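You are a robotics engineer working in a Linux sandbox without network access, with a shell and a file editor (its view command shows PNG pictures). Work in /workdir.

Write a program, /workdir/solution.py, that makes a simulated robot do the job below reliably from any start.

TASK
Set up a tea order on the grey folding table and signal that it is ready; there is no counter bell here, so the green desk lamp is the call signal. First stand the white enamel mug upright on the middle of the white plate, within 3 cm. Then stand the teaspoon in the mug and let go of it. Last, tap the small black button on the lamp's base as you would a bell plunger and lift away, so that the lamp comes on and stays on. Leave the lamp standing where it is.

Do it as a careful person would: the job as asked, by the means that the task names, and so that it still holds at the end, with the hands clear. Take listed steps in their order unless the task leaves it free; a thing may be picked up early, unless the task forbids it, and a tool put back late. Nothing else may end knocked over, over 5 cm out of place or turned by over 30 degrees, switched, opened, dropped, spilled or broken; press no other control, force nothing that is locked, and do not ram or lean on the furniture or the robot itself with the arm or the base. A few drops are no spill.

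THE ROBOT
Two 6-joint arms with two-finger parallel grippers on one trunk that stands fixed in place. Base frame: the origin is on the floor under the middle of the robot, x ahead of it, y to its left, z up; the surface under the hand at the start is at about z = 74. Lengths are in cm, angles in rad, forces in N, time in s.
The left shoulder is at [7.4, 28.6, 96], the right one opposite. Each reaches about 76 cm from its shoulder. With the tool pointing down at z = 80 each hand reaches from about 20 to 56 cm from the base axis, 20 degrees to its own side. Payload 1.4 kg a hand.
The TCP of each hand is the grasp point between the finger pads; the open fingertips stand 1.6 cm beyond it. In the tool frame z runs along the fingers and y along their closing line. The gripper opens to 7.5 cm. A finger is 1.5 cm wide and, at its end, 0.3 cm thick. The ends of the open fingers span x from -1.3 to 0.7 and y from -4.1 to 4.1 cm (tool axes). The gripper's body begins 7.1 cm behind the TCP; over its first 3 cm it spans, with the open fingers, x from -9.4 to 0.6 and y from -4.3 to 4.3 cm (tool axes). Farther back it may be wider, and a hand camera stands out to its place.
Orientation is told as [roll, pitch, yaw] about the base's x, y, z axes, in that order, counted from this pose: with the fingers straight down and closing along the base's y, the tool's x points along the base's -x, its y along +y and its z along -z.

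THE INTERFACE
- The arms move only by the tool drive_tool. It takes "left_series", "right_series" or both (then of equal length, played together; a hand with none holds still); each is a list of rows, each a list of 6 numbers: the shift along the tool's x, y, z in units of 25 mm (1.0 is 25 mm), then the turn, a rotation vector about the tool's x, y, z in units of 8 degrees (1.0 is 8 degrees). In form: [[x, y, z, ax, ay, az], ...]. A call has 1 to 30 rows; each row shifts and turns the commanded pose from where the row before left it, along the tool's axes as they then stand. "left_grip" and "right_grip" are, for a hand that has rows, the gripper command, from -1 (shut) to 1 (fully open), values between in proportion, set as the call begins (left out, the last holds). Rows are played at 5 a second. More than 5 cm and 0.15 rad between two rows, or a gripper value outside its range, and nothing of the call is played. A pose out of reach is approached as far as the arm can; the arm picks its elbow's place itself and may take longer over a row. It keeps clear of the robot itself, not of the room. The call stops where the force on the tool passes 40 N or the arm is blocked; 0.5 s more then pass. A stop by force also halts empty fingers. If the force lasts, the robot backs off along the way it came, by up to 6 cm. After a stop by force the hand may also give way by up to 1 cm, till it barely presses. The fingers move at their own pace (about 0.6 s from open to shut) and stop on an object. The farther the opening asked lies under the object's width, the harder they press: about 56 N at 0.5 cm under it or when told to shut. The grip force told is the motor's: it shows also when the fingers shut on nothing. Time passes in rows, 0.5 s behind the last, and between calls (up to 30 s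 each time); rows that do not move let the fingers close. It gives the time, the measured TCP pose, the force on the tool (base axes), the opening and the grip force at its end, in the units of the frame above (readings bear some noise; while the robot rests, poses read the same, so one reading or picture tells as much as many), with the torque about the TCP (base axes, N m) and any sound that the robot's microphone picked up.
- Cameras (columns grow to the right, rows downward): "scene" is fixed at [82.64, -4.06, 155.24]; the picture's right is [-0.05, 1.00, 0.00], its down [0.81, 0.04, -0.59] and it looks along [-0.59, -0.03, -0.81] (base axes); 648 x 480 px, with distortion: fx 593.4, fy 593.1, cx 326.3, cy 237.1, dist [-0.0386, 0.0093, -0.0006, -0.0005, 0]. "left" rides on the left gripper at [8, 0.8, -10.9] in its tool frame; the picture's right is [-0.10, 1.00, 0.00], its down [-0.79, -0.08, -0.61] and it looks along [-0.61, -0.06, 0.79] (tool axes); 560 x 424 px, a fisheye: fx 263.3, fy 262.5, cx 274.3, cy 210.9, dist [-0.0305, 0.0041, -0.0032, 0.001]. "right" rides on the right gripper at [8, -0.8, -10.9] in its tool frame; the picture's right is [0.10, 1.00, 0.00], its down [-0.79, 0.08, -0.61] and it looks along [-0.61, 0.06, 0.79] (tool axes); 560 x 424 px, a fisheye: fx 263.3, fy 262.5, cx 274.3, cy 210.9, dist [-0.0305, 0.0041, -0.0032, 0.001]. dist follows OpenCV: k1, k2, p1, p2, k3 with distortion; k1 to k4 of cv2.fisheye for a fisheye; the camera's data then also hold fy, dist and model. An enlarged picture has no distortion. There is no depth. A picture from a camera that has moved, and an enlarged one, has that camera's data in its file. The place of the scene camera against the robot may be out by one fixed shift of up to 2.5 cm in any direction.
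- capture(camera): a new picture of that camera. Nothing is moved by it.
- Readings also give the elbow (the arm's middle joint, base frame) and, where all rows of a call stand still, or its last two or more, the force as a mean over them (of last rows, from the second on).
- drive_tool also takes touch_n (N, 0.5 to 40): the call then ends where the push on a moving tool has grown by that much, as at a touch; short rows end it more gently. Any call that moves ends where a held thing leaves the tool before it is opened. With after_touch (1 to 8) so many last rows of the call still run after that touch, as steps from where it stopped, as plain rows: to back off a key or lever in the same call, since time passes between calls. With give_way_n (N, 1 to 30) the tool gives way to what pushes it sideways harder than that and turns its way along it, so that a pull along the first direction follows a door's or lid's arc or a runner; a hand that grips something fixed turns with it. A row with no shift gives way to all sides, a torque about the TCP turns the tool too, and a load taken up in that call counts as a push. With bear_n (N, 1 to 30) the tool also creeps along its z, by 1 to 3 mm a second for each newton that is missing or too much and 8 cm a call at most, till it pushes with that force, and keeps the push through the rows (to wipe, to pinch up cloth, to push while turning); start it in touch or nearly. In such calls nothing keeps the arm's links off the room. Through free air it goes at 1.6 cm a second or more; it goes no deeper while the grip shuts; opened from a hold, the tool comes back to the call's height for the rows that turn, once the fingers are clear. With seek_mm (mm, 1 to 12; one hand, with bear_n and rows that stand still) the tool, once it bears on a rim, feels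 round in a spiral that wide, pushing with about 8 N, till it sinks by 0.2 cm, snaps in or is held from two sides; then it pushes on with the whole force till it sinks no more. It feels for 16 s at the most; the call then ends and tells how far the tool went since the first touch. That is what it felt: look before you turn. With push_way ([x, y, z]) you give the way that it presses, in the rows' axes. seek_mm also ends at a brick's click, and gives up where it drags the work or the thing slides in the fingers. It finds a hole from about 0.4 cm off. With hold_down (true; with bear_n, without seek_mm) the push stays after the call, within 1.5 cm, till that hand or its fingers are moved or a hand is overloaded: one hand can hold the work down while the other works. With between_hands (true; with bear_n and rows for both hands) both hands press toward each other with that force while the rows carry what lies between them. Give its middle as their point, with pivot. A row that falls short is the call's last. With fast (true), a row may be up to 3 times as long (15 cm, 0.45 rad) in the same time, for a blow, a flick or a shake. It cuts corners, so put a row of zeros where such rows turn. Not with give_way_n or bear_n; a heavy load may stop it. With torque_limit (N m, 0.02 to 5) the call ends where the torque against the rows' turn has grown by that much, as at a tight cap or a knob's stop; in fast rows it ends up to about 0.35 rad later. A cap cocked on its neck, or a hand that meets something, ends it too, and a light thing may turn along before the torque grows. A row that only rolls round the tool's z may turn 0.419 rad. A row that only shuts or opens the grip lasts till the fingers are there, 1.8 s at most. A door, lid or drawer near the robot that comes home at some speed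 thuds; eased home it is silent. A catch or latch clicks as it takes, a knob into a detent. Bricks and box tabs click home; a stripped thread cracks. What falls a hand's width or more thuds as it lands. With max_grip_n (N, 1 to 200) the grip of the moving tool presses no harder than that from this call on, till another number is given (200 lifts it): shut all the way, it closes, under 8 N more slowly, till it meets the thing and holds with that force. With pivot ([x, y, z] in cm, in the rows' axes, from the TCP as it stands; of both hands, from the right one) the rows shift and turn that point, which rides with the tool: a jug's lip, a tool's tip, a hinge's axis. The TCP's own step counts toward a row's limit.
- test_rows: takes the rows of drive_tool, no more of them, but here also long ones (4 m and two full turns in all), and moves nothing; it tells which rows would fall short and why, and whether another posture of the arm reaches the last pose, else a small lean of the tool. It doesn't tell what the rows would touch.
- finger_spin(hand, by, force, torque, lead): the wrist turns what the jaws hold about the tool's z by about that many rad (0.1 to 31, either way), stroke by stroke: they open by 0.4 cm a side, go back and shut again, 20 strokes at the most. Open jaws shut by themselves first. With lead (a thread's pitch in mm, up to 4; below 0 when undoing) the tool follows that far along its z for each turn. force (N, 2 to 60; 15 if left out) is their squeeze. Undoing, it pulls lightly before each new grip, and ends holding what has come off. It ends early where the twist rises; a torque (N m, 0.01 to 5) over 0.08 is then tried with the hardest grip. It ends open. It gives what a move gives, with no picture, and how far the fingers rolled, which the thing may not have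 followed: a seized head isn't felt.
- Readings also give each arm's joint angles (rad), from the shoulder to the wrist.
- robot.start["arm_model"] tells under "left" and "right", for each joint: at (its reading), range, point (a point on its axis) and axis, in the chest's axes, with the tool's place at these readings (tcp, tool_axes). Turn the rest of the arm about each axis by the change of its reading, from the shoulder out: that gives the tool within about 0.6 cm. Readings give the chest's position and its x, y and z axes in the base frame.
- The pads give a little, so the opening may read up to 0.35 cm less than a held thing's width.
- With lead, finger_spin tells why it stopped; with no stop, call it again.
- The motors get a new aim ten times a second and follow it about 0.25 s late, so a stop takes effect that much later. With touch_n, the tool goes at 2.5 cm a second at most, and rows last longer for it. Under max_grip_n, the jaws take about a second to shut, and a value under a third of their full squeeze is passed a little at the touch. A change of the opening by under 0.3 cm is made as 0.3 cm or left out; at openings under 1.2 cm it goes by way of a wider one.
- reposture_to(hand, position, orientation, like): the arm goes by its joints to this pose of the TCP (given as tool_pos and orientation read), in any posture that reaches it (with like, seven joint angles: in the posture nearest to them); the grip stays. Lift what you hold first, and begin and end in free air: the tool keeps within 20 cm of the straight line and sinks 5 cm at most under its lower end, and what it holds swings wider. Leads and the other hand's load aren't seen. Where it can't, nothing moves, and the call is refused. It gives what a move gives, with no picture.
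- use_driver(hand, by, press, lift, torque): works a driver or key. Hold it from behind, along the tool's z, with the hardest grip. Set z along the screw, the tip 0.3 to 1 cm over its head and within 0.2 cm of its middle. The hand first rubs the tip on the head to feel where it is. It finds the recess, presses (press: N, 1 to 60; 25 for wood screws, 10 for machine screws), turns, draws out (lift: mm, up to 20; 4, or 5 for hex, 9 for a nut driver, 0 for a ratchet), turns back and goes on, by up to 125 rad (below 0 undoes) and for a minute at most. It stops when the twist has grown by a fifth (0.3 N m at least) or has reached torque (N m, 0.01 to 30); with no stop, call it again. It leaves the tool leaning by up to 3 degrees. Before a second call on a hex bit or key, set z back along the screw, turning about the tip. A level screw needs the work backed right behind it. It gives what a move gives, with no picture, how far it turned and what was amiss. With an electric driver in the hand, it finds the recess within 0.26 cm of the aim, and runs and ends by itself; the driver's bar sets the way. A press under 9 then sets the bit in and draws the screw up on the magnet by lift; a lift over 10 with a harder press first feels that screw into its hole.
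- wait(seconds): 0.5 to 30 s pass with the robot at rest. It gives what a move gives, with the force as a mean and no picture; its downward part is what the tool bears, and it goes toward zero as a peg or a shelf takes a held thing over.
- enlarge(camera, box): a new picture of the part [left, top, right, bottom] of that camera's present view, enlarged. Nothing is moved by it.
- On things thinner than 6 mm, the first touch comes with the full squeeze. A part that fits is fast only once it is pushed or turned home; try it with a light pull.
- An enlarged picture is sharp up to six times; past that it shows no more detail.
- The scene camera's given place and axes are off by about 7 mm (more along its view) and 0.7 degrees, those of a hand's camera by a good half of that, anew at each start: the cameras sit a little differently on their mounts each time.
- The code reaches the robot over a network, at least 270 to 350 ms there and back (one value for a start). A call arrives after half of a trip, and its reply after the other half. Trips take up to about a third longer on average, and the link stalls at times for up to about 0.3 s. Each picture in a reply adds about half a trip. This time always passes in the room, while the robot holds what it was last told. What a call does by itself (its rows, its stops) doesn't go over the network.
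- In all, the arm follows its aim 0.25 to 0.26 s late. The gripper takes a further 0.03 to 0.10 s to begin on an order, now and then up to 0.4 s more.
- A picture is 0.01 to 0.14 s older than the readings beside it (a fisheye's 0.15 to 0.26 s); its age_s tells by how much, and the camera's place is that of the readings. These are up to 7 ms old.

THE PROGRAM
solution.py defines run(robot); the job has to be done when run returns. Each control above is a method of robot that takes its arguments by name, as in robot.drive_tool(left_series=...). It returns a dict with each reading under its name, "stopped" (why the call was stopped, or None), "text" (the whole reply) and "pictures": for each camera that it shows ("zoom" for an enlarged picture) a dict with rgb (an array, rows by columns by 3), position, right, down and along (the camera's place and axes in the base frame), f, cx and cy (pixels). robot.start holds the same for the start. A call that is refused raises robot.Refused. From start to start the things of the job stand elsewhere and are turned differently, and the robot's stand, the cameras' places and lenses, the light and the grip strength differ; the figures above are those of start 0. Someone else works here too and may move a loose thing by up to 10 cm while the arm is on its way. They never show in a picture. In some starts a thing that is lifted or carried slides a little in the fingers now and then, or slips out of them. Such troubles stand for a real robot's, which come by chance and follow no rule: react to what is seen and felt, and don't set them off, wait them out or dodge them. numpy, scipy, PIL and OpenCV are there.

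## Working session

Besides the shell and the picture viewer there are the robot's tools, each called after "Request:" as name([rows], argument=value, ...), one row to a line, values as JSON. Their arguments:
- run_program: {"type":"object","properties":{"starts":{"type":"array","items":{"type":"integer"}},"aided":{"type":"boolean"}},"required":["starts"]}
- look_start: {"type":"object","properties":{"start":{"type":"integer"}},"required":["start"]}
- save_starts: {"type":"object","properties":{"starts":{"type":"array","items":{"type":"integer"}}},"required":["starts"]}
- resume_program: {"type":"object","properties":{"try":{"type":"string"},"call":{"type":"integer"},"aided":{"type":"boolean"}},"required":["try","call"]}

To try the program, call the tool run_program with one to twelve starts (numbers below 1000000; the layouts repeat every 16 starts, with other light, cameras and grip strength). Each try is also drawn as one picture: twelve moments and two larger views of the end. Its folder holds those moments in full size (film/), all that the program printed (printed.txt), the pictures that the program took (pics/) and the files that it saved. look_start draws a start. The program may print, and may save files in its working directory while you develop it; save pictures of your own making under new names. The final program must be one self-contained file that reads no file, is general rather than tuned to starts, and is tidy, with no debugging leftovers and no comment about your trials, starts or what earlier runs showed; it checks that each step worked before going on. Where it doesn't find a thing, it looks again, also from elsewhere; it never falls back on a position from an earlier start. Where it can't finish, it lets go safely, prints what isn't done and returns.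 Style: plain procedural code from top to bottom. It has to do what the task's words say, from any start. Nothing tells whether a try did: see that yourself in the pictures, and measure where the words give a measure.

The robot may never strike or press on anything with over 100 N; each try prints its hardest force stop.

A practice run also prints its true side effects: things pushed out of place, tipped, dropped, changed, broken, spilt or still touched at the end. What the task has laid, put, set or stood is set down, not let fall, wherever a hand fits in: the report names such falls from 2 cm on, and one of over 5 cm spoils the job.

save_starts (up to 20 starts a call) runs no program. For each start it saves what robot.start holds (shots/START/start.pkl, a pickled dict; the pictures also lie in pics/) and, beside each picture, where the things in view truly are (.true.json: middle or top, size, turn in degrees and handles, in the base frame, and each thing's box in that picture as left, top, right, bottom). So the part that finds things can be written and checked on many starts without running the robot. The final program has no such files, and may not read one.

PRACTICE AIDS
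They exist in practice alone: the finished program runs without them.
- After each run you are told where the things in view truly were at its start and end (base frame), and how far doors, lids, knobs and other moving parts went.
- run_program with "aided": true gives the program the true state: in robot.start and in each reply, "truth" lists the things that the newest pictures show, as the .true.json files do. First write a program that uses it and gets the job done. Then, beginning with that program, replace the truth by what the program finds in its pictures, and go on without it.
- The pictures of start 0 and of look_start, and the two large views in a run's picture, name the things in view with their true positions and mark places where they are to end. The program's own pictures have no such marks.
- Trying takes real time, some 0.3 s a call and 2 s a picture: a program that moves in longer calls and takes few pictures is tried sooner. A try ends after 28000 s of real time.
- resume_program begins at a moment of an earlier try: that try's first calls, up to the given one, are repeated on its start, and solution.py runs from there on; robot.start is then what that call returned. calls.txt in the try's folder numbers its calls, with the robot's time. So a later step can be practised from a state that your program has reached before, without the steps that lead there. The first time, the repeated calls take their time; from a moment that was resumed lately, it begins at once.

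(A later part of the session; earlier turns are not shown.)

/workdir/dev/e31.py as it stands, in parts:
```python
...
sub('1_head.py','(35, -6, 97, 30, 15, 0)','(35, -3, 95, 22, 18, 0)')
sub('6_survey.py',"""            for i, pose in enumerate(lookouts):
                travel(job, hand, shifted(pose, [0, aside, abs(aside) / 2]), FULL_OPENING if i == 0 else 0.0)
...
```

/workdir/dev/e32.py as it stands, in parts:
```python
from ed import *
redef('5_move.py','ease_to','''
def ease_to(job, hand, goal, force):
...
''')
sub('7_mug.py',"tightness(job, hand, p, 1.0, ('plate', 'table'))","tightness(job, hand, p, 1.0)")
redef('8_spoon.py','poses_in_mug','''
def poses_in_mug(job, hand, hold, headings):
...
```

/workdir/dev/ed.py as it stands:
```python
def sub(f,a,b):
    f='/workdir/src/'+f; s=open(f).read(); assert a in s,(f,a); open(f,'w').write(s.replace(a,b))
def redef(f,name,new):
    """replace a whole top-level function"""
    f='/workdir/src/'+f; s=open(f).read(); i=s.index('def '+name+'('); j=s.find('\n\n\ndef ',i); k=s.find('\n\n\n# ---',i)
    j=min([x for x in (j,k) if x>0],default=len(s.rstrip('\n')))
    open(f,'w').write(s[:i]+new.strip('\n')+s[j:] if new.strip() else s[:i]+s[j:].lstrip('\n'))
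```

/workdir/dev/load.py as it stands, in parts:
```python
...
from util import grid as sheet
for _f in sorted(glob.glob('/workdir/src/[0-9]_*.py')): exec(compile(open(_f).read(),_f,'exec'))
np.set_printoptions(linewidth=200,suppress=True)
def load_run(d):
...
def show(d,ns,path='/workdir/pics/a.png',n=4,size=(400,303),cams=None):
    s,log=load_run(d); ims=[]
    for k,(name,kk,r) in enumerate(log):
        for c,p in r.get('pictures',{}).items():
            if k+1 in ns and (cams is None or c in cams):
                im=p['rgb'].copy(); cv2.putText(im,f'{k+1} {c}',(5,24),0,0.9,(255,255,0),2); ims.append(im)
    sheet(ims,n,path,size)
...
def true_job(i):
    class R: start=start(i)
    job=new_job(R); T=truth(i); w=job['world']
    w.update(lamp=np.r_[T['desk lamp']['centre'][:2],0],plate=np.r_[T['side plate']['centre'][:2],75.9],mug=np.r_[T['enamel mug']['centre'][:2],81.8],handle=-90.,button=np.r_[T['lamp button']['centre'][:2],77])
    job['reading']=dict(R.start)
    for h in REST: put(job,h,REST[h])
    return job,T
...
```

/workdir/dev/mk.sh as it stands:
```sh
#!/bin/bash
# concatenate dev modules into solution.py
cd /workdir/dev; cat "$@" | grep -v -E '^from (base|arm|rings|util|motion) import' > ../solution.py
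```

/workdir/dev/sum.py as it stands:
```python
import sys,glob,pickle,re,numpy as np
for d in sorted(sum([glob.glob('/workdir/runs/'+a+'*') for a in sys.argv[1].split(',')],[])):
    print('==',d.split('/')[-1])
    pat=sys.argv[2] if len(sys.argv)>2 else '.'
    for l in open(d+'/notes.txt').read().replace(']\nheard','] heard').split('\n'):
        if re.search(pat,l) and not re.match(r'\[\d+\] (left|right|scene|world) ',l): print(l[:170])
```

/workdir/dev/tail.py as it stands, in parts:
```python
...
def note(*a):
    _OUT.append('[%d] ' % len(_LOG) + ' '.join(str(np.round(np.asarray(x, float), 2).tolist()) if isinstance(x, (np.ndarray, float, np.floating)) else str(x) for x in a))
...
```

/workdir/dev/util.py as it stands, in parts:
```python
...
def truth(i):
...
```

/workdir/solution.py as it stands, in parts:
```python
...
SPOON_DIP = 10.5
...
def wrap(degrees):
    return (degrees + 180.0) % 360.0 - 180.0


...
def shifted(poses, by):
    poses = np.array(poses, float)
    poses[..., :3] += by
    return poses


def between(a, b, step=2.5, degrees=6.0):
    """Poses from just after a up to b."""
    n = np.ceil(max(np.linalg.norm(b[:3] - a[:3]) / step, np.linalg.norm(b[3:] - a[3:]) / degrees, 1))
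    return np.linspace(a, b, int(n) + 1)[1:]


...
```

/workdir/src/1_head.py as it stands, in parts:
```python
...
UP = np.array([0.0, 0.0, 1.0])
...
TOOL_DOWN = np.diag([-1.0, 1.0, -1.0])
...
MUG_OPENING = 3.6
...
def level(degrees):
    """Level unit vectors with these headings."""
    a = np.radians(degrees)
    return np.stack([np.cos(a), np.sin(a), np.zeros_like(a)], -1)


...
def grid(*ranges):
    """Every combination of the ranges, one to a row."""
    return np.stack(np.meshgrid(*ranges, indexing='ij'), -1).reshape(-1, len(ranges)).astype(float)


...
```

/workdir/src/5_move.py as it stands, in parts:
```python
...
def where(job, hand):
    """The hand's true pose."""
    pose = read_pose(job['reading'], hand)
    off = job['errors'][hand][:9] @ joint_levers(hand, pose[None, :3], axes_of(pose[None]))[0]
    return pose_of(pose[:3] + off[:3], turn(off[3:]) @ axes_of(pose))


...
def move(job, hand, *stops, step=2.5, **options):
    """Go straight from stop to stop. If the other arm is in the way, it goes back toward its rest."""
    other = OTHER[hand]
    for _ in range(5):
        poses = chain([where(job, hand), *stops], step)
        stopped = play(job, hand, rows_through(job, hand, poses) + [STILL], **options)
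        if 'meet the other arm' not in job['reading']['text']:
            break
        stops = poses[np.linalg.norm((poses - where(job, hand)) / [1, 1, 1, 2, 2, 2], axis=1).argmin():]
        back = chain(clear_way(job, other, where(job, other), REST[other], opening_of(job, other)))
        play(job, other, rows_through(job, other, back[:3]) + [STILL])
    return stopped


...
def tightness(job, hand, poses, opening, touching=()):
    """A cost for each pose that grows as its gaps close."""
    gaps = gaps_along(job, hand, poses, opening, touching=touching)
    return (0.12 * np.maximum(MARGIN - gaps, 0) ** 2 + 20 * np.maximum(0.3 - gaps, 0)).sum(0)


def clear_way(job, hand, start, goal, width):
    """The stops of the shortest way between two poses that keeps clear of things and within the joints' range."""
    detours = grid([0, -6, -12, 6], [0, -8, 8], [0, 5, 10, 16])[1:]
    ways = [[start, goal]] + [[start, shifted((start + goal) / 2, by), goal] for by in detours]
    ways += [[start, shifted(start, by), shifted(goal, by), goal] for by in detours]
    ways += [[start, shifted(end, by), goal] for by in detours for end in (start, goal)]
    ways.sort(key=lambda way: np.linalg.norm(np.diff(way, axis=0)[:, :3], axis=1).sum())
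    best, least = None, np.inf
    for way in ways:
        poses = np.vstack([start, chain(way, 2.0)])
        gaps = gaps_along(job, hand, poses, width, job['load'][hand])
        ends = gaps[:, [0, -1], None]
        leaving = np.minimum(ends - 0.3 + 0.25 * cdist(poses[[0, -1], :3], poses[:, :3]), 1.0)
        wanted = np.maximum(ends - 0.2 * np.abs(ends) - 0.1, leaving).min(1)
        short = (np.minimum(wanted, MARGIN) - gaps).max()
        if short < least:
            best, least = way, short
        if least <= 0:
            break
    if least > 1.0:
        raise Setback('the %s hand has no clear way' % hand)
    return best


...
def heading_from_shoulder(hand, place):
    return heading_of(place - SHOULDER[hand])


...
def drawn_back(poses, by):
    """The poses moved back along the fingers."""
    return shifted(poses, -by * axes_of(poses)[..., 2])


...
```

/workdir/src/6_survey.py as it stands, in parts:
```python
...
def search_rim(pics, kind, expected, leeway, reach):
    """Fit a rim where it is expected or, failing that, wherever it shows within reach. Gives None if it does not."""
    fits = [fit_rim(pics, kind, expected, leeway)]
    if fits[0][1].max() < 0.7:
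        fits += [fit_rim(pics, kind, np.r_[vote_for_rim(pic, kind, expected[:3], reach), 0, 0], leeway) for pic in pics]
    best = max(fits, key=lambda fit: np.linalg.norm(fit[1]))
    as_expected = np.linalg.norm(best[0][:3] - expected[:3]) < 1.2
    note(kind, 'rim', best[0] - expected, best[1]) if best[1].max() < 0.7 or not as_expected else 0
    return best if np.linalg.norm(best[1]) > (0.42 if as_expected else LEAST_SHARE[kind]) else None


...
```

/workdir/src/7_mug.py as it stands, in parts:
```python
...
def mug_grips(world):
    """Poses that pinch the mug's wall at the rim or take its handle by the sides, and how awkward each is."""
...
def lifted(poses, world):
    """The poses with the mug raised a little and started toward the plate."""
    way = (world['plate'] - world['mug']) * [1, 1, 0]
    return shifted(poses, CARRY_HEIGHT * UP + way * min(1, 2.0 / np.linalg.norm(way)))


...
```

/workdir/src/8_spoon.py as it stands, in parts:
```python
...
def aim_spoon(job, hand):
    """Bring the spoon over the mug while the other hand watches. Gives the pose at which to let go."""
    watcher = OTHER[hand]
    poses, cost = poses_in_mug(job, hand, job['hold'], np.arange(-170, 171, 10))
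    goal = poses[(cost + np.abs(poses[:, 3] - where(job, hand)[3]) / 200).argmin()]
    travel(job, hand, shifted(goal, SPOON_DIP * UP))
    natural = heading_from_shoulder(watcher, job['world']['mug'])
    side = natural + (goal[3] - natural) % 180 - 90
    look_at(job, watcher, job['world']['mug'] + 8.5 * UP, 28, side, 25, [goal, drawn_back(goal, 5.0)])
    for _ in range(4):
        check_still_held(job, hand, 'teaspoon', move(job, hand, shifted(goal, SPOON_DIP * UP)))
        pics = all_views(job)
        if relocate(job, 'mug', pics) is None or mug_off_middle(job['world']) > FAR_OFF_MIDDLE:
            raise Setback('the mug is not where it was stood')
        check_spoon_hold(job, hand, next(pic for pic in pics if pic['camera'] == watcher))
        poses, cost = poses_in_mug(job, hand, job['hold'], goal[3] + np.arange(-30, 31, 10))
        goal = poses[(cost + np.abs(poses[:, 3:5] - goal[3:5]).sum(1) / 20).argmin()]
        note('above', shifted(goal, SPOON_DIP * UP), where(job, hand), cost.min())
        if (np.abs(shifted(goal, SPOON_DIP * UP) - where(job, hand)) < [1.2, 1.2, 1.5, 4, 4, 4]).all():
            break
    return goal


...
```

```bash
cd /workdir; cat > dev/t25.py <<'E'
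from load import *
def loop_grips(world,ups):
    mug,handle=world['mug'],world['handle']
    T=grid(ups,np.arange(50,91,5),[-15,0,15],[-1,1],[-1,1]); up,pitch,turned,side,flip=T.T
    out=level(handle); s,c=np.sin(np.radians(up))[:,None],np.cos(np.radians(up))[:,None]
    normal=c*out+s*UP; tangent=c*UP-s*out
    place=mug+5.3*out-2.6*UP+1.9*normal
    y=Rotation.from_rotvec(tangent*np.radians(turned)[:,None]).apply(normal)
    through=np.cross(tangent,y)*side[:,None]
    z=np.sin(np.radians(pitch))[:,None]*through-np.cos(np.radians(pitch))[:,None]*tangent
    y=y*flip[:,None]
    R=np.stack([np.cross(y,z),y,z],-1)
    e=Rotation.from_matrix(R@TOOL_DOWN).as_euler('yxz',degrees=True)
    return np.c_[place-0.3*z,e[:,2],-e[:,0],e[:,1]],T
def costs(job,hand,grips,opening):
    cost=0
    for poses in (drawn_back(grips,6.0),drawn_back(grips,3.0),grips,lifted(grips,job['world'])):
        cost+=tightness(job,hand,poses,opening,touching=('mug','handle'))
    return cost
if __name__=='__main__':
  for i in (3,6,12,13,14):
    job,T=true_job(i); w=job['world']; m0=w['mug'].copy()
    for r in (7,10):
      for a in (-30,0,30,60,90):
        w['mug']=m0+r*level(a)+[0,1.6,0]*np.array(0)
        if np.linalg.norm(w['mug'][:2]-w['lamp'][:2])<13.5: continue
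        g,c=mug_grips(w); c=c+costs(job,'right',g,MUG_OPENING)
        if c.min()<15: continue
        o='%d %s old %3d'%(i,w['mug'][:2].round(0),c.min())
        for ups in (0,20,40,60):
            g,TT=loop_grips(w,[ups]); c=costs(job,'right',g,2.4)+np.abs(TT[:,2])/10; k=c.argmin(); o+=' | %3d p%d t%3d f%2d'%(min(999,c[k]),TT[k,1],TT[k,2],TT[k,4])
        print(o)
E
python3 dev/t25.py; python3 -c "
import sys; sys.path.insert(0,'dev')
from load import *
import inspect; T=truth(13); print(T['enamel mug'])"
```

```text
3 [71. -4.] old  22 |   0 p50 t  0 f-1 |   2 p65 t 15 f-1 |   3 p75 t 15 f-1 |   2 p90 t 15 f-1
3 [68. -1.] old  28 |   1 p50 t 15 f-1 |  16 p65 t 15 f-1 |  15 p75 t 15 f-1 |   3 p90 t 15 f-1
3 [64. -0.] old  37 |   2 p55 t 15 f-1 |   7 p65 t 15 f-1 |   4 p75 t 15 f-1 |   3 p90 t 15 f-1
3 [73. -2.] old  49 |   1 p55 t 15 f-1 |   3 p70 t 15 f-1 |   4 p85 t 15 f-1 |   3 p90 t 15 f-1
3 [70.  1.] old 168 |  15 p55 t 15 f-1 |  91 p75 t 15 f-1 |  49 p85 t 15 f-1 |  63 p90 t 15 f-1
3 [64.  3.] old  70 |  23 p60 t 15 f-1 |  90 p70 t 15 f-1 |  47 p80 t 15 f-1 |  23 p90 t 15 f-1
6 [68. -5.] old  43 |   2 p60 t 15 f-1 |  28 p75 t 15 f-1 |  11 p85 t 15 f-1 |  18 p90 t  0 f-1
6 [67. -1.] old 245 |  65 p65 t 15 f-1 | 103 p80 t 15 f-1 |  52 p90 t 15 f-1 |  65 p90 t  0 f-1
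6 [71. -5.] old  73 |   2 p60 t 15 f-1 |  21 p75 t 15 f-1 |  20 p85 t 15 f-1 |  19 p90 t  0 f-1
6 [70.  0.] old 361 | 143 p70 t 15 f-1 | 199 p80 t 15 f-1 | 138 p90 t 15 f-1 | 120 p90 t  0 f-1
12 [67. -5.] old  41 |   2 p60 t 15 f-1 |  10 p75 t 15 f-1 |   3 p85 t 15 f-1 |   4 p90 t  0 f-1
12 [66. -2.] old 229 |  29 p65 t 15 f-1 |  72 p75 t 15 f-1 |  31 p90 t 15 f-1 |  18 p90 t  0 f-1
12 [70. -5.] old  45 |   2 p60 t 15 f-1 |  20 p75 t 15 f-1 |   6 p85 t 15 f-1 |  19 p90 t  0 f-1
12 [69. -0.] old 325 |  98 p70 t 15 f-1 | 162 p80 t 15 f-1 | 100 p90 t 15 f-1 |  91 p90 t  0 f-1
13 [77. -8.] old 171 |   3 p65 t  0 f-1 |   2 p70 t 15 f-1 |   1 p75 t 15 f-1 |   1 p90 t 15 f-1
13 [76. -4.] old 213 |   3 p65 t  0 f-1 |   2 p70 t 15 f-1 |   2 p75 t 15 f-1 |   2 p90 t 15 f-1
13 [73. -2.] old 127 |   1 p60 t  0 f-1 |   4 p70 t 15 f-1 |   4 p80 t 15 f-1 |   2 p90 t 15 f-1
13 [70. -1.] old  65 |   1 p55 t  0 f-1 |   4 p65 t 15 f-1 |   4 p75 t 15 f-1 |   3 p90 t 15 f-1
13 [ 78. -13.] old 188 |   3 p65 t  0 f-1 |   2 p70 t 15 f-1 |   1 p75 t 15 f-1 |   1 p90 t 15 f-1
13 [80. -8.] old 865 | 108 p70 t 15 f-1 |  50 p80 t 15 f-1 |   3 p85 t 15 f-1 |  11 p90 t 15 f-1
13 [78. -3.] old 982 | 101 p70 t 15 f-1 |  57 p80 t 15 f-1 |  21 p85 t 15 f-1 |  44 p90 t 15 f-1
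13 [75.  1.] old 628 |   5 p65 t 15 f-1 |  36 p75 t 15 f-1 |  20 p85 t 15 f-1 |  49 p90 t 15 f-1
13 [70.  2.] old 212 |   8 p60 t 15 f-1 |  68 p70 t 15 f-1 |  39 p80 t 15 f-1 |  26 p90 t 15 f-1
14 [68. -6.] old  30 |   2 p60 t 15 f-1 |  12 p75 t 15 f-1 |   3 p85 t 15 f-1 |   4 p90 t  0 f-1
14 [67. -3.] old 192 |  28 p65 t 15 f-1 |  62 p75 t 15 f-1 |  34 p90 t 15 f-1 |  34 p90 t  0 f-1
14 [71. -6.] old  34 |   2 p55 t 15 f-1 |  14 p75 t 15 f-1 |   3 p85 t 15 f-1 |  13 p90 t  0 f-1
14 [69. -1.] old 285 |  82 p70 t 15 f-1 | 145 p80 t 15 f-1 |  91 p90 t 15 f-1 |  86 p90 t  0 f-1
{'name': 'enamel mug', 'centre': [69.7, -7.8500000000000005, 78.0], 'size': [11.8, 8.6, 8.0], 'yaw': -90.0, 'tilt': 0, 'foot_top_z': [74.0, 82.0], 'handles': [[69.7, -15.1, 79.1]], 'box': [185, 212, 233, 275]}
```

```bash
cd /workdir; sed -i 's/for ups in (0,20,40,60):/for ups in (0,70,80,90):/; s/\[-15,0,15\],\[-1,1\]/[-15,0,15,25],[-1,1]/' dev/t25.py; python3 dev/t25.py | awk '$5+0>0' | grep -v "|   [0-3] p[56]. t... f-1 | .* | .* | .*" ; python3 - <<'E'
import sys; sys.path.insert(0,'dev')
from load import *
s,log=load_run('016_start14')
show('016_start14',[28,29,30,31,39,40,41],n=4,size=(420,318))
E
```

```text
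3 [70.  1.] old 168 |   4 p55 t 25 f-1 |  38 p90 t 15 f 1 |  11 p70 t  0 f 1 |   1 p90 t  0 f 1
3 [64.  3.] old  70 |  11 p55 t 25 f-1 |  14 p85 t  0 f-1 |   1 p85 t 15 f 1 |   1 p90 t 15 f 1
6 [67. -1.] old 245 |  29 p65 t 25 f-1 |   4 p80 t  0 f 1 |   1 p70 t  0 f 1 |   1 p90 t 15 f 1
6 [70.  0.] old 361 |  71 p70 t 25 f-1 |   4 p80 t  0 f 1 |   1 p70 t  0 f 1 |   1 p90 t  0 f 1
12 [66. -2.] old 229 |   7 p65 t 25 f-1 |   4 p80 t  0 f 1 |   1 p65 t  0 f 1 |   1 p90 t 15 f 1
12 [69. -0.] old 325 |  57 p65 t 25 f-1 |   3 p80 t  0 f 1 |   1 p70 t  0 f 1 |   1 p90 t  0 f 1
13 [80. -8.] old 865 | 108 p70 t 15 f-1 |   1 p90 t 15 f 1 |   1 p90 t 15 f 1 |   1 p90 t 15 f 1
13 [78. -3.] old 982 | 101 p70 t 15 f-1 |   4 p90 t 15 f 1 |   2 p90 t 15 f 1 |   1 p90 t  0 f 1
13 [75.  1.] old 628 |   5 p65 t 15 f-1 |  26 p80 t  0 f 1 |   3 p80 t  0 f 1 |   1 p90 t  0 f 1
13 [70.  2.] old 212 |   5 p55 t 25 f-1 |   5 p75 t  0 f 1 |   1 p65 t  0 f 1 |   0 p65 t  0 f 1
14 [67. -3.] old 192 |   8 p65 t 25 f-1 |   4 p90 t 15 f 1 |   1 p65 t  0 f 1 |   1 p90 t 15 f 1
14 [69. -1.] old 285 |  42 p65 t 25 f-1 |   4 p80 t  0 f 1 |   1 p70 t  0 f 1 |   1 p90 t  0 f 1<sys>:0: UserWarning: Gimbal lock detected. Setting third angle to zero since it is not possible to uniquely determine all angles.
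```

View /workdir/pics/a.png

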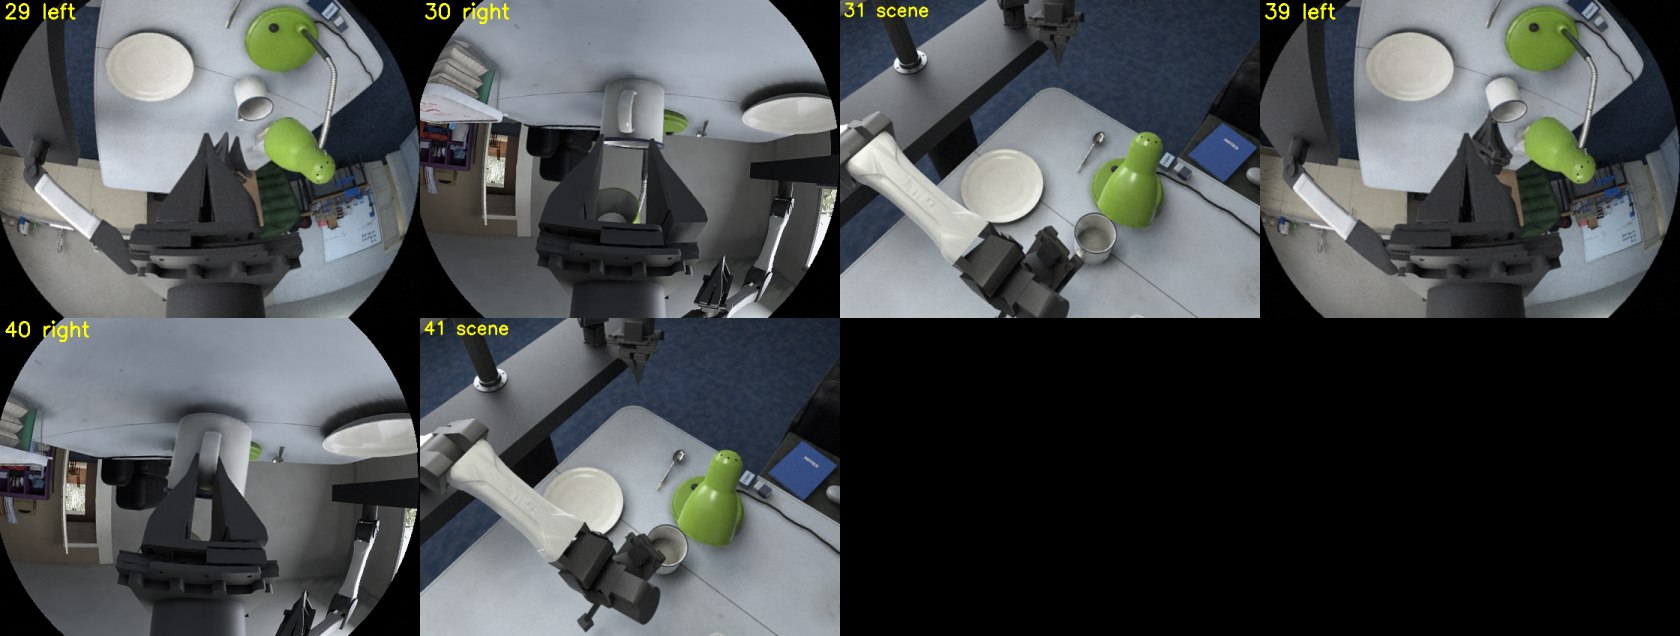

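```bash
cd /workdir; cat > dev/e33.py <<'E'
from ed import *
redef('5_move.py','chain','''
def chain(hand, stops, step=2.5):
    """Poses along straight legs from the first stop through the others, turning the way that the wrist can."""
    stops = np.array(stops, float)
    ahead = heading_from_shoulder(hand, stops[:, :3])
    stops[:, 3] = ahead + wrap(stops[:, 3] - ahead)
    return np.vstack([between(a, b, step) for a, b in zip(stops, stops[1:])])
''')
sub('5_move.py',"poses = chain([where(job, hand), *stops], step)","poses = chain(hand, [where(job, hand), *stops], step)")
sub('5_move.py',"back = chain(clear_way(","back = chain(other, clear_way(")
sub('5_move.py',"chain(way, 2.0)","chain(hand, way, 2.0)")
sub('5_move.py',"np.linalg.norm((poses - where(job, hand)) / [1, 1, 1, 2, 2, 2], axis=1)","np.linalg.norm(wrap(poses - where(job, hand)) / [1, 1, 1, 2, 2, 2], axis=1)")
sub('7_mug.py',"chain(clear_way(","chain(hand, clear_way(")
sub('8_spoon.py',"(np.abs(shifted(goal, SPOON_DIP * UP) - where(job, hand)) <","(np.abs(wrap(shifted(goal, SPOON_DIP * UP) - where(job, hand))) <")
sub('6_survey.py',"""    note(kind, 'rim', best[0] - expected, best[1]) if best[1].max() < 0.7 or not as_expected else 0
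""","""    note(kind, 'rim', best[0] - expected, best[1]) if best[1].max() < 0.6 or not as_expected else 0
""")
E
python3 dev/e33.py; cat > dev/build.py <<'E'
import glob,sys,re
parts=[open(f).read().rstrip('\n') for f in sorted(glob.glob('/workdir/src/[0-9]_*.py'))]
s='\n\n\n'.join(parts)+'\n'
if 'final' in sys.argv:
    s=re.sub(r'(?m)^ *note\(.*\n','',s); s=re.sub(r'\n{4,}','\n\n\n',s)
else:
    s+=open('/workdir/dev/tail.py').read()
    for a in sys.argv[1:]: s+='\n'+open(a).read()
compile(s,'solution.py','exec'); open('/workdir/solution.py','w').write(s); print(len(s.splitlines()),'lines')
E
python3 dev/build.py; python3 dev/sum.py 019 'held|short|not down|rise' | cut -c1-120
```

```text
1490 lines
== 019_start1
[106] held 1.07 [-1.69, -0.08, -3.47] 0
[133] rise [0.76, 0.63, 0.69]
== 019_start17
[130] held 1.24 [-0.79, 0.07, -3.86] 0
[158] rise [0.78, 0.84, 0.75]
== 019_start18
[123] rise [0.55, 0.6, 0.46]
== 019_start21
[116] short right  row 9 (row 9: the arm would meet the other arm; short by 0.9 cm and 0
[144] rise [0.66, 0.88, 0.8]
== 019_start23
[127] rise [0.55, 0.52, 0.57]
== 019_start24
[147] rise [0.86, 0.94, 0.69]
== 019_start30
[126] rise [0.21, 0.52, 0.53]
== 019_start31
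[128] rise [0.54, 0.6, 0.52]
```

Request:
run_program(starts=[48,50,52,53,54,57,58,59,60,61,62,51], aided=true)

```text
start 48: the program ran to its end; ended at 287 s after 165 calls; force stops 0; side effects: none; picture: runs/020_start48/film.png
truly, at the start (base frame, cm): enamel mug middle [54.6, -20.8, 78.0], turned -90.0 degrees; side plate middle [34.6, -20.0, 75.0], turned -73.0 degrees; teaspoon middle [23.9, 15.1, 74.7], turned -93.0 degrees; lamp button middle [54.2, 12.3, 76.6], slid to -0.0 (shut 0.0, open 0.3); lamp gooseneck middle [60.7, 8.2, 96.7], turned to -0.0 degrees (shut -70.0, open 70.0); lamp neck middle [59.5, 13.7, 91.3], turned to 0.2 degrees (shut -35.0, open 30.0); lamp shade middle [62.7, 1.4, 97.9], turned to 0.0 degrees (shut -50.0, open 40.0); desk lamp middle [59.2, 10.3, 80.8], turned -90.0 degrees
truly, at the end (base frame, cm): enamel mug middle [34.7, -20.7, 78.6], turned -83.0 degrees; side plate middle [34.6, -20.0, 75.0], turned -73.0 degrees; teaspoon middle [37.1, -20.2, 80.9], turned 162.0 degrees; lamp button middle [54.2, 12.3, 76.6], slid to -0.0 (shut 0.0, open 0.3); lamp neck middle [59.5, 13.7, 91.3], turned to 0.3 degrees (shut -35.0, open 30.0); packet of labels middle [60.8, 23.6, 74.6], turned -90.0 degrees
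truly, parts that move: lamp button slides from 0 (shut) to 3 (open) mm: -0 at the start, -0 to -0 on the way, -0 at the end; lamp gooseneck turns from -70 (shut) to 70 (open) degrees: -0 at the start, -0 to -0 on the way, -0 at the end; lamp neck turns from -35 (shut) to 30 (open) degrees: 0.2 at the start, 0.2 to 0.3 on the way, 0.3 at the end; lamp shade turns from -50 (shut) to 40 (open) degrees: 0 at the start, 0 to 0.1 on the way, 0.1 at the end; locking tongue turns from 0 (shut) to 60 (open) degrees: -6 at the start, -6 to -6 on the way, -6 at the end; locking tab turns from 0 (shut) to 90 (open) degrees: -0 at the start, -0 to -0 on the way, -0 at the end
Trying the mug again: the mug is no longer where it was
Done: mug on the plate
Trying the teaspoon again: the teaspoon did not come along: the fingers are empty
Done: teaspoon in the mug
Done: lamp on

start 50: the program ran to its end; ended at 212 s after 124 calls; force stops 0; side effects: none; picture: runs/020_start50/film.png
truly, at the start (base frame, cm): enamel mug middle [50.8, -11.9, 78.0], turned -90.0 degrees; side plate middle [31.9, -2.9, 75.0], turned -170.0 degrees; teaspoon middle [30.8, 26.8, 74.7], turned 140.0 degrees; lamp button middle [49.2, 17.3, 76.6], slid to -0.0 (shut 0.0, open 0.3); lamp neck middle [54.5, 18.7, 91.3], turned to 0.2 degrees (shut -35.0, open 30.0); lamp gooseneck middle [55.7, 13.2, 96.7], turned to -0.0 degrees (shut -70.0, open 70.0); lamp shade middle [57.7, 6.4, 97.9], turned to 0.0 degrees (shut -50.0, open 40.0); desk lamp middle [54.2, 15.3, 80.8], turned -90.0 degrees; packet of labels middle [55.8, 28.6, 74.6], turned -90.0 degrees; pencil eraser middle [62.5, 28.1, 74.8], turned -98.0 degrees
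truly, at the end (base frame, cm): enamel mug middle [32.2, -3.4, 78.6], turned -82.0 degrees; side plate middle [31.9, -2.9, 75.0], turned -170.0 degrees; teaspoon middle [33.6, -4.1, 80.9], turned 137.0 degrees; lamp button middle [49.2, 17.3, 76.6], slid to -0.0 (shut 0.0, open 0.3); lamp neck middle [54.4, 18.7, 91.3], turned to 0.3 degrees (shut -35.0, open 30.0); lamp gooseneck middle [55.7, 13.2, 96.7], turned to -0.0 degrees (shut -70.0, open 70.0); packet of labels middle [55.8, 28.6, 74.6], turned -90.0 degrees; desk lamp middle [54.2, 15.3, 80.8], turned -90.0 degrees; pencil eraser middle [62.5, 28.1, 74.8], turned -98.0 degrees; lamp shade middle [57.6, 6.4, 97.8], turned to 0.1 degrees (shut -50.0, open 40.0)
truly, parts that move: lamp button slides from 0 (shut) to 3 (open) mm: -0 at the start, -0 to -0 on the way, -0 at the end; lamp neck turns from -35 (shut) to 30 (open) degrees: 0.2 at the start, 0.2 to 0.3 on the way, 0.3 at the end; lamp gooseneck turns from -70 (shut) to 70 (open) degrees: -0 at the start, -0 to -0 on the way, -0 at the end; lamp shade turns from -50 (shut) to 40 (open) degrees: 0 at the start, 0 to 0.1 on the way, 0.1 at the end; locking tongue turns from 0 (shut) to 60 (open) degrees: -6 at the start, -6 to -6 on the way, -6 at the end; locking tab turns from 0 (shut) to 90 (open) degrees: -0 at the start, -0 to -0 on the way, -0 at the end
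Done: mug on the plate
Done: teaspoon in the mug
Done: lamp on

start 52: the program ran to its end; ended at 442 s after 259 calls; force stops 0; side effects: none; picture: runs/020_start52/film.png
truly, at the start (base frame, cm): enamel mug middle [63.0, -24.6, 78.0], turned -90.0 degrees; side plate middle [35.7, -10.0, 75.0], turned 104.0 degrees; teaspoon middle [45.7, 19.8, 74.7], turned -110.0 degrees; lamp button middle [59.2, 17.3, 76.6], slid to -0.0 (shut 0.0, open 0.3); lamp gooseneck middle [65.7, 13.2, 96.7], turned to -0.0 degrees (shut -70.0, open 70.0); lamp neck middle [64.5, 18.7, 91.3], turned to 0.2 degrees (shut -35.0, open 30.0); lamp shade middle [67.7, 6.4, 97.9], turned to 0.0 degrees (shut -50.0, open 40.0); desk lamp middle [64.2, 15.3, 80.8], turned -90.0 degrees
truly, at the end (base frame, cm): enamel mug middle [35.8, -10.5, 78.6], turned -87.0 degrees; side plate middle [35.7, -10.0, 75.0], turned 104.0 degrees; teaspoon middle [37.3, -10.4, 80.6], turned 134.0 degrees; lamp button middle [59.2, 17.3, 76.6], slid to -0.0 (shut 0.0, open 0.3); lamp neck middle [64.5, 18.7, 91.3], turned to 0.3 degrees (shut -35.0, open 30.0); packet of labels middle [65.8, 28.6, 74.6], turned -90.0 degrees; lamp gooseneck middle [65.7, 13.2, 96.7], turned to -0.0 degrees (shut -70.0, open 70.0)
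truly, parts that move: lamp button slides from 0 (shut) to 3 (open) mm: -0 at the start, -0 to -0 on the way, -0 at the end; lamp gooseneck turns from -70 (shut) to 70 (open) degrees: -0 at the start, -0 to -0 on the way, -0 at the end; lamp neck turns from -35 (shut) to 30 (open) degrees: 0.2 at the start, 0.2 to 0.3 on the way, 0.3 at the end; lamp shade turns from -50 (shut) to 40 (open) degrees: 0 at the start, 0 to 0.1 on the way, 0.1 at the end; locking tongue turns from 0 (shut) to 60 (open) degrees: -6 at the start, -6 to -6 on the way, -6 at the end; locking tab turns from 0 (shut) to 90 (open) degrees: -0 at the start, -0 to -0 on the way, -0 at the end
Trying the mug again: the fingers met something at the mug
Done: mug on the plate
Trying the teaspoon again: the left hand did not arrive: stopped in row 9 (left hand): the held thing left the tool; the commanded pose is now the measured one
Trying the teaspoon again: the left hand did not arrive: stopped in row 5 (left hand): the held thing left the tool; the commanded pose is now the measured one
Trying the teaspoon again: the teaspoon did not come along: stopped in row 5 (left hand): the held thing left the tool; the commanded pose is now the measured one
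Trying the teaspoon again: the teaspoon did not come along: the fingers are empty
Done: teaspoon in the mug
Done: lamp on

start 53: the program ran to its end; ended at 250 s after 146 calls; force stops 0; side effects: none; picture: runs/020_start53/film.png
truly, at the start (base frame, cm): enamel mug middle [60.8, -21.6, 78.0], turned -90.0 degrees; side plate middle [43.5, -15.4, 75.0], turned -98.0 degrees; teaspoon middle [30.7, 25.4, 74.7], turned 55.0 degrees; lamp button middle [54.2, 17.3, 76.6], slid to -0.0 (shut 0.0, open 0.3); lamp gooseneck middle [60.7, 13.2, 96.7], turned to -0.0 degrees (shut -70.0, open 70.0); lamp neck middle [59.5, 18.7, 91.3], turned to 0.2 degrees (shut -35.0, open 30.0); lamp shade middle [62.7, 6.4, 97.9], turned to 0.0 degrees (shut -50.0, open 40.0); desk lamp middle [59.2, 15.3, 80.8], turned -90.0 degrees
truly, at the end (base frame, cm): enamel mug middle [44.0, -15.8, 78.6], turned -76.0 degrees; side plate middle [43.5, -15.4, 75.0], turned -98.0 degrees; teaspoon middle [43.0, -17.0, 80.9], turned 78.0 degrees; lamp button middle [54.2, 17.3, 76.6], slid to -0.0 (shut 0.0, open 0.3); lamp neck middle [59.5, 18.7, 91.3], turned to 0.3 degrees (shut -35.0, open 30.0); packet of labels middle [60.8, 28.6, 74.6], turned -90.0 degrees; lamp gooseneck middle [60.7, 13.2, 96.7], turned to -0.0 degrees (shut -70.0, open 70.0); desk lamp middle [59.2, 15.3, 80.8], turned -90.0 degrees
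truly, parts that move: lamp button slides from 0 (shut) to 3 (open) mm: -0 at the start, -0 to -0 on the way, -0 at the end; lamp gooseneck turns from -70 (shut) to 70 (open) degrees: -0 at the start, -0 to -0 on the way, -0 at the end; lamp neck turns from -35 (shut) to 30 (open) degrees: 0.2 at the start, 0.2 to 0.3 on the way, 0.3 at the end; lamp shade turns from -50 (shut) to 40 (open) degrees: 0 at the start, 0 to 0.1 on the way, 0.1 at the end; locking tongue turns from 0 (shut) to 60 (open) degrees: -6 at the start, -6 to -6 on the way, -6 at the end; locking tab turns from 0 (shut) to 90 (open) degrees: -0 at the start, -0 to -0 on the way, -0 at the end
Trying the mug again: the mug is no longer where it was
Done: mug on the plate
Done: teaspoon in the mug
Done: lamp on

start 54: the program ran to its end; ended at 279 s after 163 calls; force stops 0; side effects: none; picture: runs/020_start54/film.png
truly, at the start (base frame, cm): enamel mug middle [61.3, -6.4, 78.0], turned -90.0 degrees; side plate middle [35.9, -16.4, 75.0], turned 106.0 degrees; teaspoon middle [30.2, 21.9, 74.7], turned -119.0 degrees; lamp button middle [54.2, 12.3, 76.6], slid to -0.0 (shut 0.0, open 0.3); lamp gooseneck middle [60.7, 8.2, 96.7], turned to -0.0 degrees (shut -70.0, open 70.0); lamp neck middle [59.5, 13.7, 91.3], turned to 0.2 degrees (shut -35.0, open 30.0); lamp shade middle [62.7, 1.4, 97.9], turned to 0.0 degrees (shut -50.0, open 40.0); desk lamp middle [59.2, 10.3, 80.8], turned -90.0 degrees
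truly, at the end (base frame, cm): enamel mug middle [36.1, -17.4, 78.6], turned -100.0 degrees; side plate middle [35.9, -16.4, 75.0], turned 106.0 degrees; teaspoon middle [38.4, -16.8, 80.6], turned 178.0 degrees; lamp button middle [54.2, 12.3, 76.6], slid to -0.0 (shut 0.0, open 0.3); lamp neck middle [59.4, 13.7, 91.3], turned to 0.3 degrees (shut -35.0, open 30.0); packet of labels middle [60.8, 23.6, 74.6], turned -90.0 degrees
truly, parts that move: lamp button slides from 0 (shut) to 3 (open) mm: -0 at the start, -0 to -0 on the way, -0 at the end; lamp gooseneck turns from -70 (shut) to 70 (open) degrees: -0 at the start, -0 to -0 on the way, -0 at the end; lamp neck turns from -35 (shut) to 30 (open) degrees: 0.2 at the start, 0.2 to 0.3 on the way, 0.3 at the end; lamp shade turns from -50 (shut) to 40 (open) degrees: 0 at the start, 0 to 0.1 on the way, 0.1 at the end
Done: mug on the plate
Trying the teaspoon again: the left hand did not arrive: stopped in row 5 (left hand): the held thing left the tool; the commanded pose is now the measured one
Done: teaspoon in the mug
Done: lamp on

start 57: the program ran to its end; ended at 228 s after 126 calls; force stops 0; side effects: none; picture: runs/020_start57/film.png
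truly, at the start (base frame, cm): enamel mug middle [58.1, -15.7, 78.0], turned -90.0 degrees; side plate middle [39.7, -11.1, 75.0], turned 96.0 degrees; teaspoon middle [41.9, 15.6, 74.7], turned -72.0 degrees; lamp button middle [59.2, 17.3, 76.6], slid to -0.0 (shut 0.0, open 0.3); lamp gooseneck middle [65.7, 13.2, 96.7], turned to -0.0 degrees (shut -70.0, open 70.0); lamp neck middle [64.5, 18.7, 91.3], turned to 0.2 degrees (shut -35.0, open 30.0); lamp shade middle [67.7, 6.4, 97.9], turned to 0.0 degrees (shut -50.0, open 40.0); desk lamp middle [64.2, 15.3, 80.8], turned -90.0 degrees
truly, at the end (base frame, cm): enamel mug middle [40.1, -11.5, 78.6], turned -84.0 degrees; side plate middle [39.7, -11.1, 75.0], turned 96.0 degrees; teaspoon middle [42.8, -9.2, 81.1], turned -171.0 degrees; lamp button middle [59.2, 17.3, 76.6], slid to -0.0 (shut 0.0, open 0.3); lamp neck middle [64.5, 18.7, 91.3], turned to 0.3 degrees (shut -35.0, open 30.0)
truly, parts that move: lamp button slides from 0 (shut) to 3 (open) mm: -0 at the start, -0 to -0 on the way, -0 at the end; lamp gooseneck turns from -70 (shut) to 70 (open) degrees: -0 at the start, -0 to -0 on the way, -0 at the end; lamp neck turns from -35 (shut) to 30 (open) degrees: 0.2 at the start, 0.2 to 0.3 on the way, 0.3 at the end; lamp shade turns from -50 (shut) to 40 (open) degrees: 0 at the start, 0 to 0.1 on the way, 0.1 at the end; locking tongue turns from 0 (shut) to 60 (open) degrees: -6 at the start, -6 to -6 on the way, -6 at the end
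Done: mug on the plate
Done: teaspoon in the mug
Done: lamp on

start 58: the program ran to its end; ended at 235 s after 132 calls; force stops 0; side effects: none; picture: runs/020_start58/film.png
truly, at the start (base frame, cm): enamel mug middle [57.5, -23.3, 78.0], turned -90.0 degrees; side plate middle [33.3, -12.5, 75.0], turned 116.0 degrees; teaspoon middle [41.3, 16.4, 74.7], turned -93.0 degrees; lamp button middle [54.2, 12.3, 76.6], slid to -0.0 (shut 0.0, open 0.3); lamp gooseneck middle [60.7, 8.2, 96.7], turned to -0.0 degrees (shut -70.0, open 70.0); lamp neck middle [59.5, 13.7, 91.3], turned to 0.2 degrees (shut -35.0, open 30.0); lamp shade middle [62.7, 1.4, 97.9], turned to 0.0 degrees (shut -50.0, open 40.0); desk lamp middle [59.2, 10.3, 80.8], turned -90.0 degrees
truly, at the end (base frame, cm): enamel mug middle [33.6, -13.0, 78.6], turned -77.0 degrees; side plate middle [33.3, -12.5, 75.0], turned 116.0 degrees; teaspoon middle [36.0, -10.9, 81.0], turned -168.0 degrees; lamp button middle [54.2, 12.3, 76.6], slid to -0.0 (shut 0.0, open 0.3); lamp neck middle [59.5, 13.7, 91.3], turned to 0.3 degrees (shut -35.0, open 30.0); packet of labels middle [60.8, 23.6, 74.6], turned -90.0 degrees
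truly, parts that move: lamp button slides from 0 (shut) to 3 (open) mm: -0 at the start, -0 to -0 on the way, -0 at the end; lamp gooseneck turns from -70 (shut) to 70 (open) degrees: -0 at the start, -0 to -0 on the way, -0 at the end; lamp neck turns from -35 (shut) to 30 (open) degrees: 0.2 at the start, 0.2 to 0.3 on the way, 0.3 at the end; lamp shade turns from -50 (shut) to 40 (open) degrees: 0 at the start, 0 to 0.1 on the way, 0.1 at the end; locking tongue turns from 0 (shut) to 60 (open) degrees: -6 at the start, -6 to -6 on the way, -6 at the end; locking tab turns from 0 (shut) to 90 (open) degrees: -0 at the start, -0 to -0 on the way, -0 at the end
Done: mug on the plate
Done: teaspoon in the mug
Done: lamp on

start 59: the program ran to its end; ended at 208 s after 124 calls; force stops 0; side effects: none; picture: runs/020_start59/film.png
truly, at the start (base frame, cm): enamel mug middle [59.3, -17.6, 78.0], turned -90.0 degrees; side plate middle [40.2, -6.5, 75.0], turned 111.0 degrees; teaspoon middle [41.8, 15.5, 74.7], turned -7.0 degrees; lamp button middle [54.2, 22.3, 76.6], slid to -0.0 (shut 0.0, open 0.3); lamp gooseneck middle [60.7, 18.2, 96.7], turned to -0.0 degrees (shut -70.0, open 70.0); lamp neck middle [59.5, 23.7, 91.3], turned to 0.2 degrees (shut -35.0, open 30.0); lamp shade middle [62.7, 11.4, 97.9], turned to 0.0 degrees (shut -50.0, open 40.0); desk lamp middle [59.2, 20.3, 80.8], turned -90.0 degrees; packet of labels middle [60.8, 33.6, 74.6], turned -90.0 degrees
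truly, at the end (base frame, cm): enamel mug middle [40.8, -7.0, 78.6], turned -84.0 degrees; side plate middle [40.2, -6.5, 75.0], turned 111.0 degrees; teaspoon middle [39.9, -2.7, 81.1], turned -69.0 degrees; lamp button middle [54.2, 22.3, 76.6], slid to -0.0 (shut 0.0, open 0.3); lamp neck middle [59.5, 23.7, 91.3], turned to 0.3 degrees (shut -35.0, open 30.0); lamp gooseneck middle [60.7, 18.2, 96.7], turned to -0.0 degrees (shut -70.0, open 70.0); packet of labels middle [60.8, 33.6, 74.6], turned -90.0 degrees; desk lamp middle [59.2, 20.3, 80.8], turned -90.0 degrees; lamp shade middle [62.7, 11.4, 97.8], turned to 0.1 degrees (shut -50.0, open 40.0)
truly, parts that move: lamp button slides from 0 (shut) to 3 (open) mm: -0 at the start, -0 to -0 on the way, -0 at the end; lamp gooseneck turns from -70 (shut) to 70 (open) degrees: -0 at the start, -0 to -0 on the way, -0 at the end; lamp neck turns from -35 (shut) to 30 (open) degrees: 0.2 at the start, 0.2 to 0.3 on the way, 0.3 at the end; lamp shade turns from -50 (shut) to 40 (open) degrees: 0 at the start, 0 to 0.1 on the way, 0.1 at the end; locking tongue turns from 0 (shut) to 60 (open) degrees: -6 at the start, -6 to -6 on the way, -6 at the end; locking tab turns from 0 (shut) to 90 (open) degrees: -0 at the start, -0 to -0 on the way, -0 at the end
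Done: mug on the plate
Done: teaspoon in the mug
Done: lamp on

start 60: the program ran to its end; ended at 258 s after 158 calls; force stops 0; side effects: none; picture: runs/020_start60/film.png
truly, at the start (base frame, cm): enamel mug middle [59.9, -7.0, 78.0], turned -90.0 degrees; side plate middle [33.2, -13.5, 75.0], turned 131.0 degrees; teaspoon middle [38.3, 17.9, 74.7], turned 91.0 degrees; lamp button middle [54.2, 12.3, 76.6], slid to -0.0 (shut 0.0, open 0.3); lamp neck middle [59.5, 13.7, 91.3], turned to 0.2 degrees (shut -35.0, open 30.0); lamp gooseneck middle [60.7, 8.2, 96.7], turned to -0.0 degrees (shut -70.0, open 70.0); lamp shade middle [62.7, 1.4, 97.9], turned to 0.0 degrees (shut -50.0, open 40.0); desk lamp middle [59.2, 10.3, 80.8], turned -90.0 degrees; packet of labels middle [60.8, 23.6, 74.6], turned -90.0 degrees
truly, at the end (base frame, cm): enamel mug middle [33.5, -14.1, 78.6], turned -100.0 degrees; side plate middle [33.2, -13.5, 75.0], turned 131.0 degrees; teaspoon middle [35.4, -15.1, 81.1], turned 118.0 degrees; lamp button middle [54.2, 12.3, 76.6], slid to -0.0 (shut 0.0, open 0.3); lamp neck middle [59.5, 13.7, 91.3], turned to 0.3 degrees (shut -35.0, open 30.0); packet of labels middle [60.8, 23.6, 74.6], turned -90.0 degrees; lamp gooseneck middle [60.7, 8.2, 96.7], turned to -0.0 degrees (shut -70.0, open 70.0)
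truly, parts that move: lamp button slides from 0 (shut) to 3 (open) mm: -0 at the start, -0 to -0 on the way, -0 at the end; lamp neck turns from -35 (shut) to 30 (open) degrees: 0.2 at the start, 0.2 to 0.3 on the way, 0.3 at the end; lamp gooseneck turns from -70 (shut) to 70 (open) degrees: -0 at the start, -0 to -0 on the way, -0 at the end; lamp shade turns from -50 (shut) to 40 (open) degrees: 0 at the start, 0 to 0.1 on the way, 0.1 at the end
Done: mug on the plate
Done: teaspoon in the mug
Done: lamp on

start 61: the program ran to its end; ended at 135 s after 81 calls; force stops 0; side effects: none; picture: runs/020_start61/film.png
truly, at the start (base frame, cm): enamel mug middle [69.7, -9.4, 78.0], turned -90.0 degrees; side plate middle [47.7, -17.2, 75.0], turned 18.0 degrees; teaspoon middle [46.6, 10.4, 74.7], turned -119.0 degrees; lamp button middle [59.2, 17.3, 76.6], slid to -0.0 (shut 0.0, open 0.3); lamp gooseneck middle [65.7, 13.2, 96.7], turned to -0.0 degrees (shut -70.0, open 70.0); lamp neck middle [64.5, 18.7, 91.3], turned to 0.2 degrees (shut -35.0, open 30.0); lamp shade middle [67.7, 6.4, 97.9], turned to 0.0 degrees (shut -50.0, open 40.0)
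truly, at the end (base frame, cm): enamel mug middle [74.7, -2.0, 78.0], turned -93.0 degrees; side plate middle [47.7, -17.2, 75.0], turned 18.0 degrees; teaspoon middle [46.6, 10.4, 74.7], turned -119.0 degrees; lamp button middle [59.2, 17.3, 76.6], slid to -0.0 (shut 0.0, open 0.3); lamp neck middle [64.5, 18.7, 91.3], turned to 0.2 degrees (shut -35.0, open 30.0)
truly, parts that move: lamp button slides from 0 (shut) to 3 (open) mm: -0 at the start, -0 to -0 on the way, -0 at the end; lamp gooseneck turns from -70 (shut) to 70 (open) degrees: -0 at the start, -0 to -0 on the way, -0 at the end; lamp neck turns from -35 (shut) to 30 (open) degrees: 0.2 at the start, 0.2 to 0.2 on the way, 0.2 at the end; lamp shade turns from -50 (shut) to 40 (open) degrees: 0 at the start, 0 to 0 on the way, 0 at the end
Trying the mug again: the mug is no longer where it was
Trying the mug again: the hand has no room at the mug
Trying the mug again: the hand has no room at the mug
Trying the mug again: the hand has no room at the mug
Trying the mug again: the hand has no room at the mug
Trying the mug again: the hand has no room at the mug
Trying the mug again: the hand has no room at the mug
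Not done: mug on the plate, teaspoon in the mug, lamp on (the mug does not stand on the middle of the plate)

start 62: the program ran to its end; ended at 210 s after 129 calls; force stops 0; side effects: none; picture: runs/020_start62/film.png
truly, at the start (base frame, cm): enamel mug middle [60.6, -7.6, 78.0], turned -90.0 degrees; side plate middle [34.9, -7.9, 75.0], turned 24.0 degrees; teaspoon middle [45.8, 13.8, 74.7], turned 98.0 degrees; lamp button middle [54.2, 12.3, 76.6], slid to -0.0 (shut 0.0, open 0.3); lamp gooseneck middle [60.7, 8.2, 96.7], turned to -0.0 degrees (shut -70.0, open 70.0); lamp neck middle [59.5, 13.7, 91.3], turned to 0.2 degrees (shut -35.0, open 30.0); lamp shade middle [62.7, 1.4, 97.9], turned to 0.0 degrees (shut -50.0, open 40.0); desk lamp middle [59.2, 10.3, 80.8], turned -90.0 degrees
truly, at the end (base frame, cm): enamel mug middle [35.3, -8.5, 78.6], turned -97.0 degrees; side plate middle [34.9, -7.9, 75.0], turned 24.0 degrees; teaspoon middle [36.5, -8.7, 80.5], turned 131.0 degrees; lamp button middle [54.2, 12.3, 76.6], slid to -0.0 (shut 0.0, open 0.3); lamp neck middle [59.5, 13.7, 91.3], turned to 0.3 degrees (shut -35.0, open 30.0); packet of labels middle [60.8, 23.6, 74.6], turned -90.0 degrees
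truly, parts that move: lamp button slides from 0 (shut) to 3 (open) mm: -0 at the start, -0 to -0 on the way, -0 at the end; lamp gooseneck turns from -70 (shut) to 70 (open) degrees: -0 at the start, -0 to -0 on the way, -0 at the end; lamp neck turns from -35 (shut) to 30 (open) degrees: 0.2 at the start, 0.2 to 0.3 on the way, 0.3 at the end; lamp shade turns from -50 (shut) to 40 (open) degrees: 0 at the start, 0 to 0.1 on the way, 0.1 at the end
Done: mug on the plate
Done: teaspoon in the mug
Done: lamp on

start 51: the program ran to its end; ended at 227 s after 140 calls; force stops 0; side effects: plate was pushed out of place; picture: runs/020_start51/film.png
truly, at the start (base frame, cm): enamel mug middle [64.5, -9.0, 78.0], turned -90.0 degrees; side plate middle [44.8, -12.8, 75.0], turned -88.0 degrees; teaspoon middle [36.1, 5.5, 74.7], turned 46.0 degrees; lamp button middle [54.2, 17.3, 76.6], slid to -0.0 (shut 0.0, open 0.3); lamp gooseneck middle [60.7, 13.2, 96.7], turned to -0.0 degrees (shut -70.0, open 70.0); lamp neck middle [59.5, 18.7, 91.3], turned to 0.2 degrees (shut -35.0, open 30.0); lamp shade middle [62.7, 6.4, 97.9], turned to 0.0 degrees (shut -50.0, open 40.0); desk lamp middle [59.2, 15.3, 80.8], turned -90.0 degrees
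truly, at the end (base frame, cm): enamel mug middle [32.6, -15.5, 78.6], turned -108.0 degrees; side plate middle [33.0, -14.8, 75.0], turned -88.0 degrees; teaspoon middle [33.8, -16.4, 80.8], turned 109.0 degrees; lamp button middle [54.2, 17.3, 76.6], slid to -0.0 (shut 0.0, open 0.3); lamp neck middle [59.5, 18.7, 91.3], turned to 0.3 degrees (shut -35.0, open 30.0); packet of labels middle [60.8, 28.6, 74.6], turned -90.0 degrees; lamp gooseneck middle [60.7, 13.2, 96.7], turned to -0.0 degrees (shut -70.0, open 70.0)
truly, parts that move: lamp button slides from 0 (shut) to 3 (open) mm: -0 at the start, -0 to -0 on the way, -0 at the end; lamp gooseneck turns from -70 (shut) to 70 (open) degrees: -0 at the start, -0 to -0 on the way, -0 at the end; lamp neck turns from -35 (shut) to 30 (open) degrees: 0.2 at the start, 0.2 to 0.3 on the way, 0.3 at the end; lamp shade turns from -50 (shut) to 40 (open) degrees: 0 at the start, 0 to 0.1 on the way, 0.1 at the end; locking tongue turns from 0 (shut) to 60 (open) degrees: -6 at the start, -6 to -6 on the way, -6 at the end; locking tab turns from 0 (shut) to 90 (open) degrees: -0 at the start, -0 to -0 on the way, -0 at the end
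Done: mug on the plate
Done: teaspoon in the mug
Done: lamp on
```

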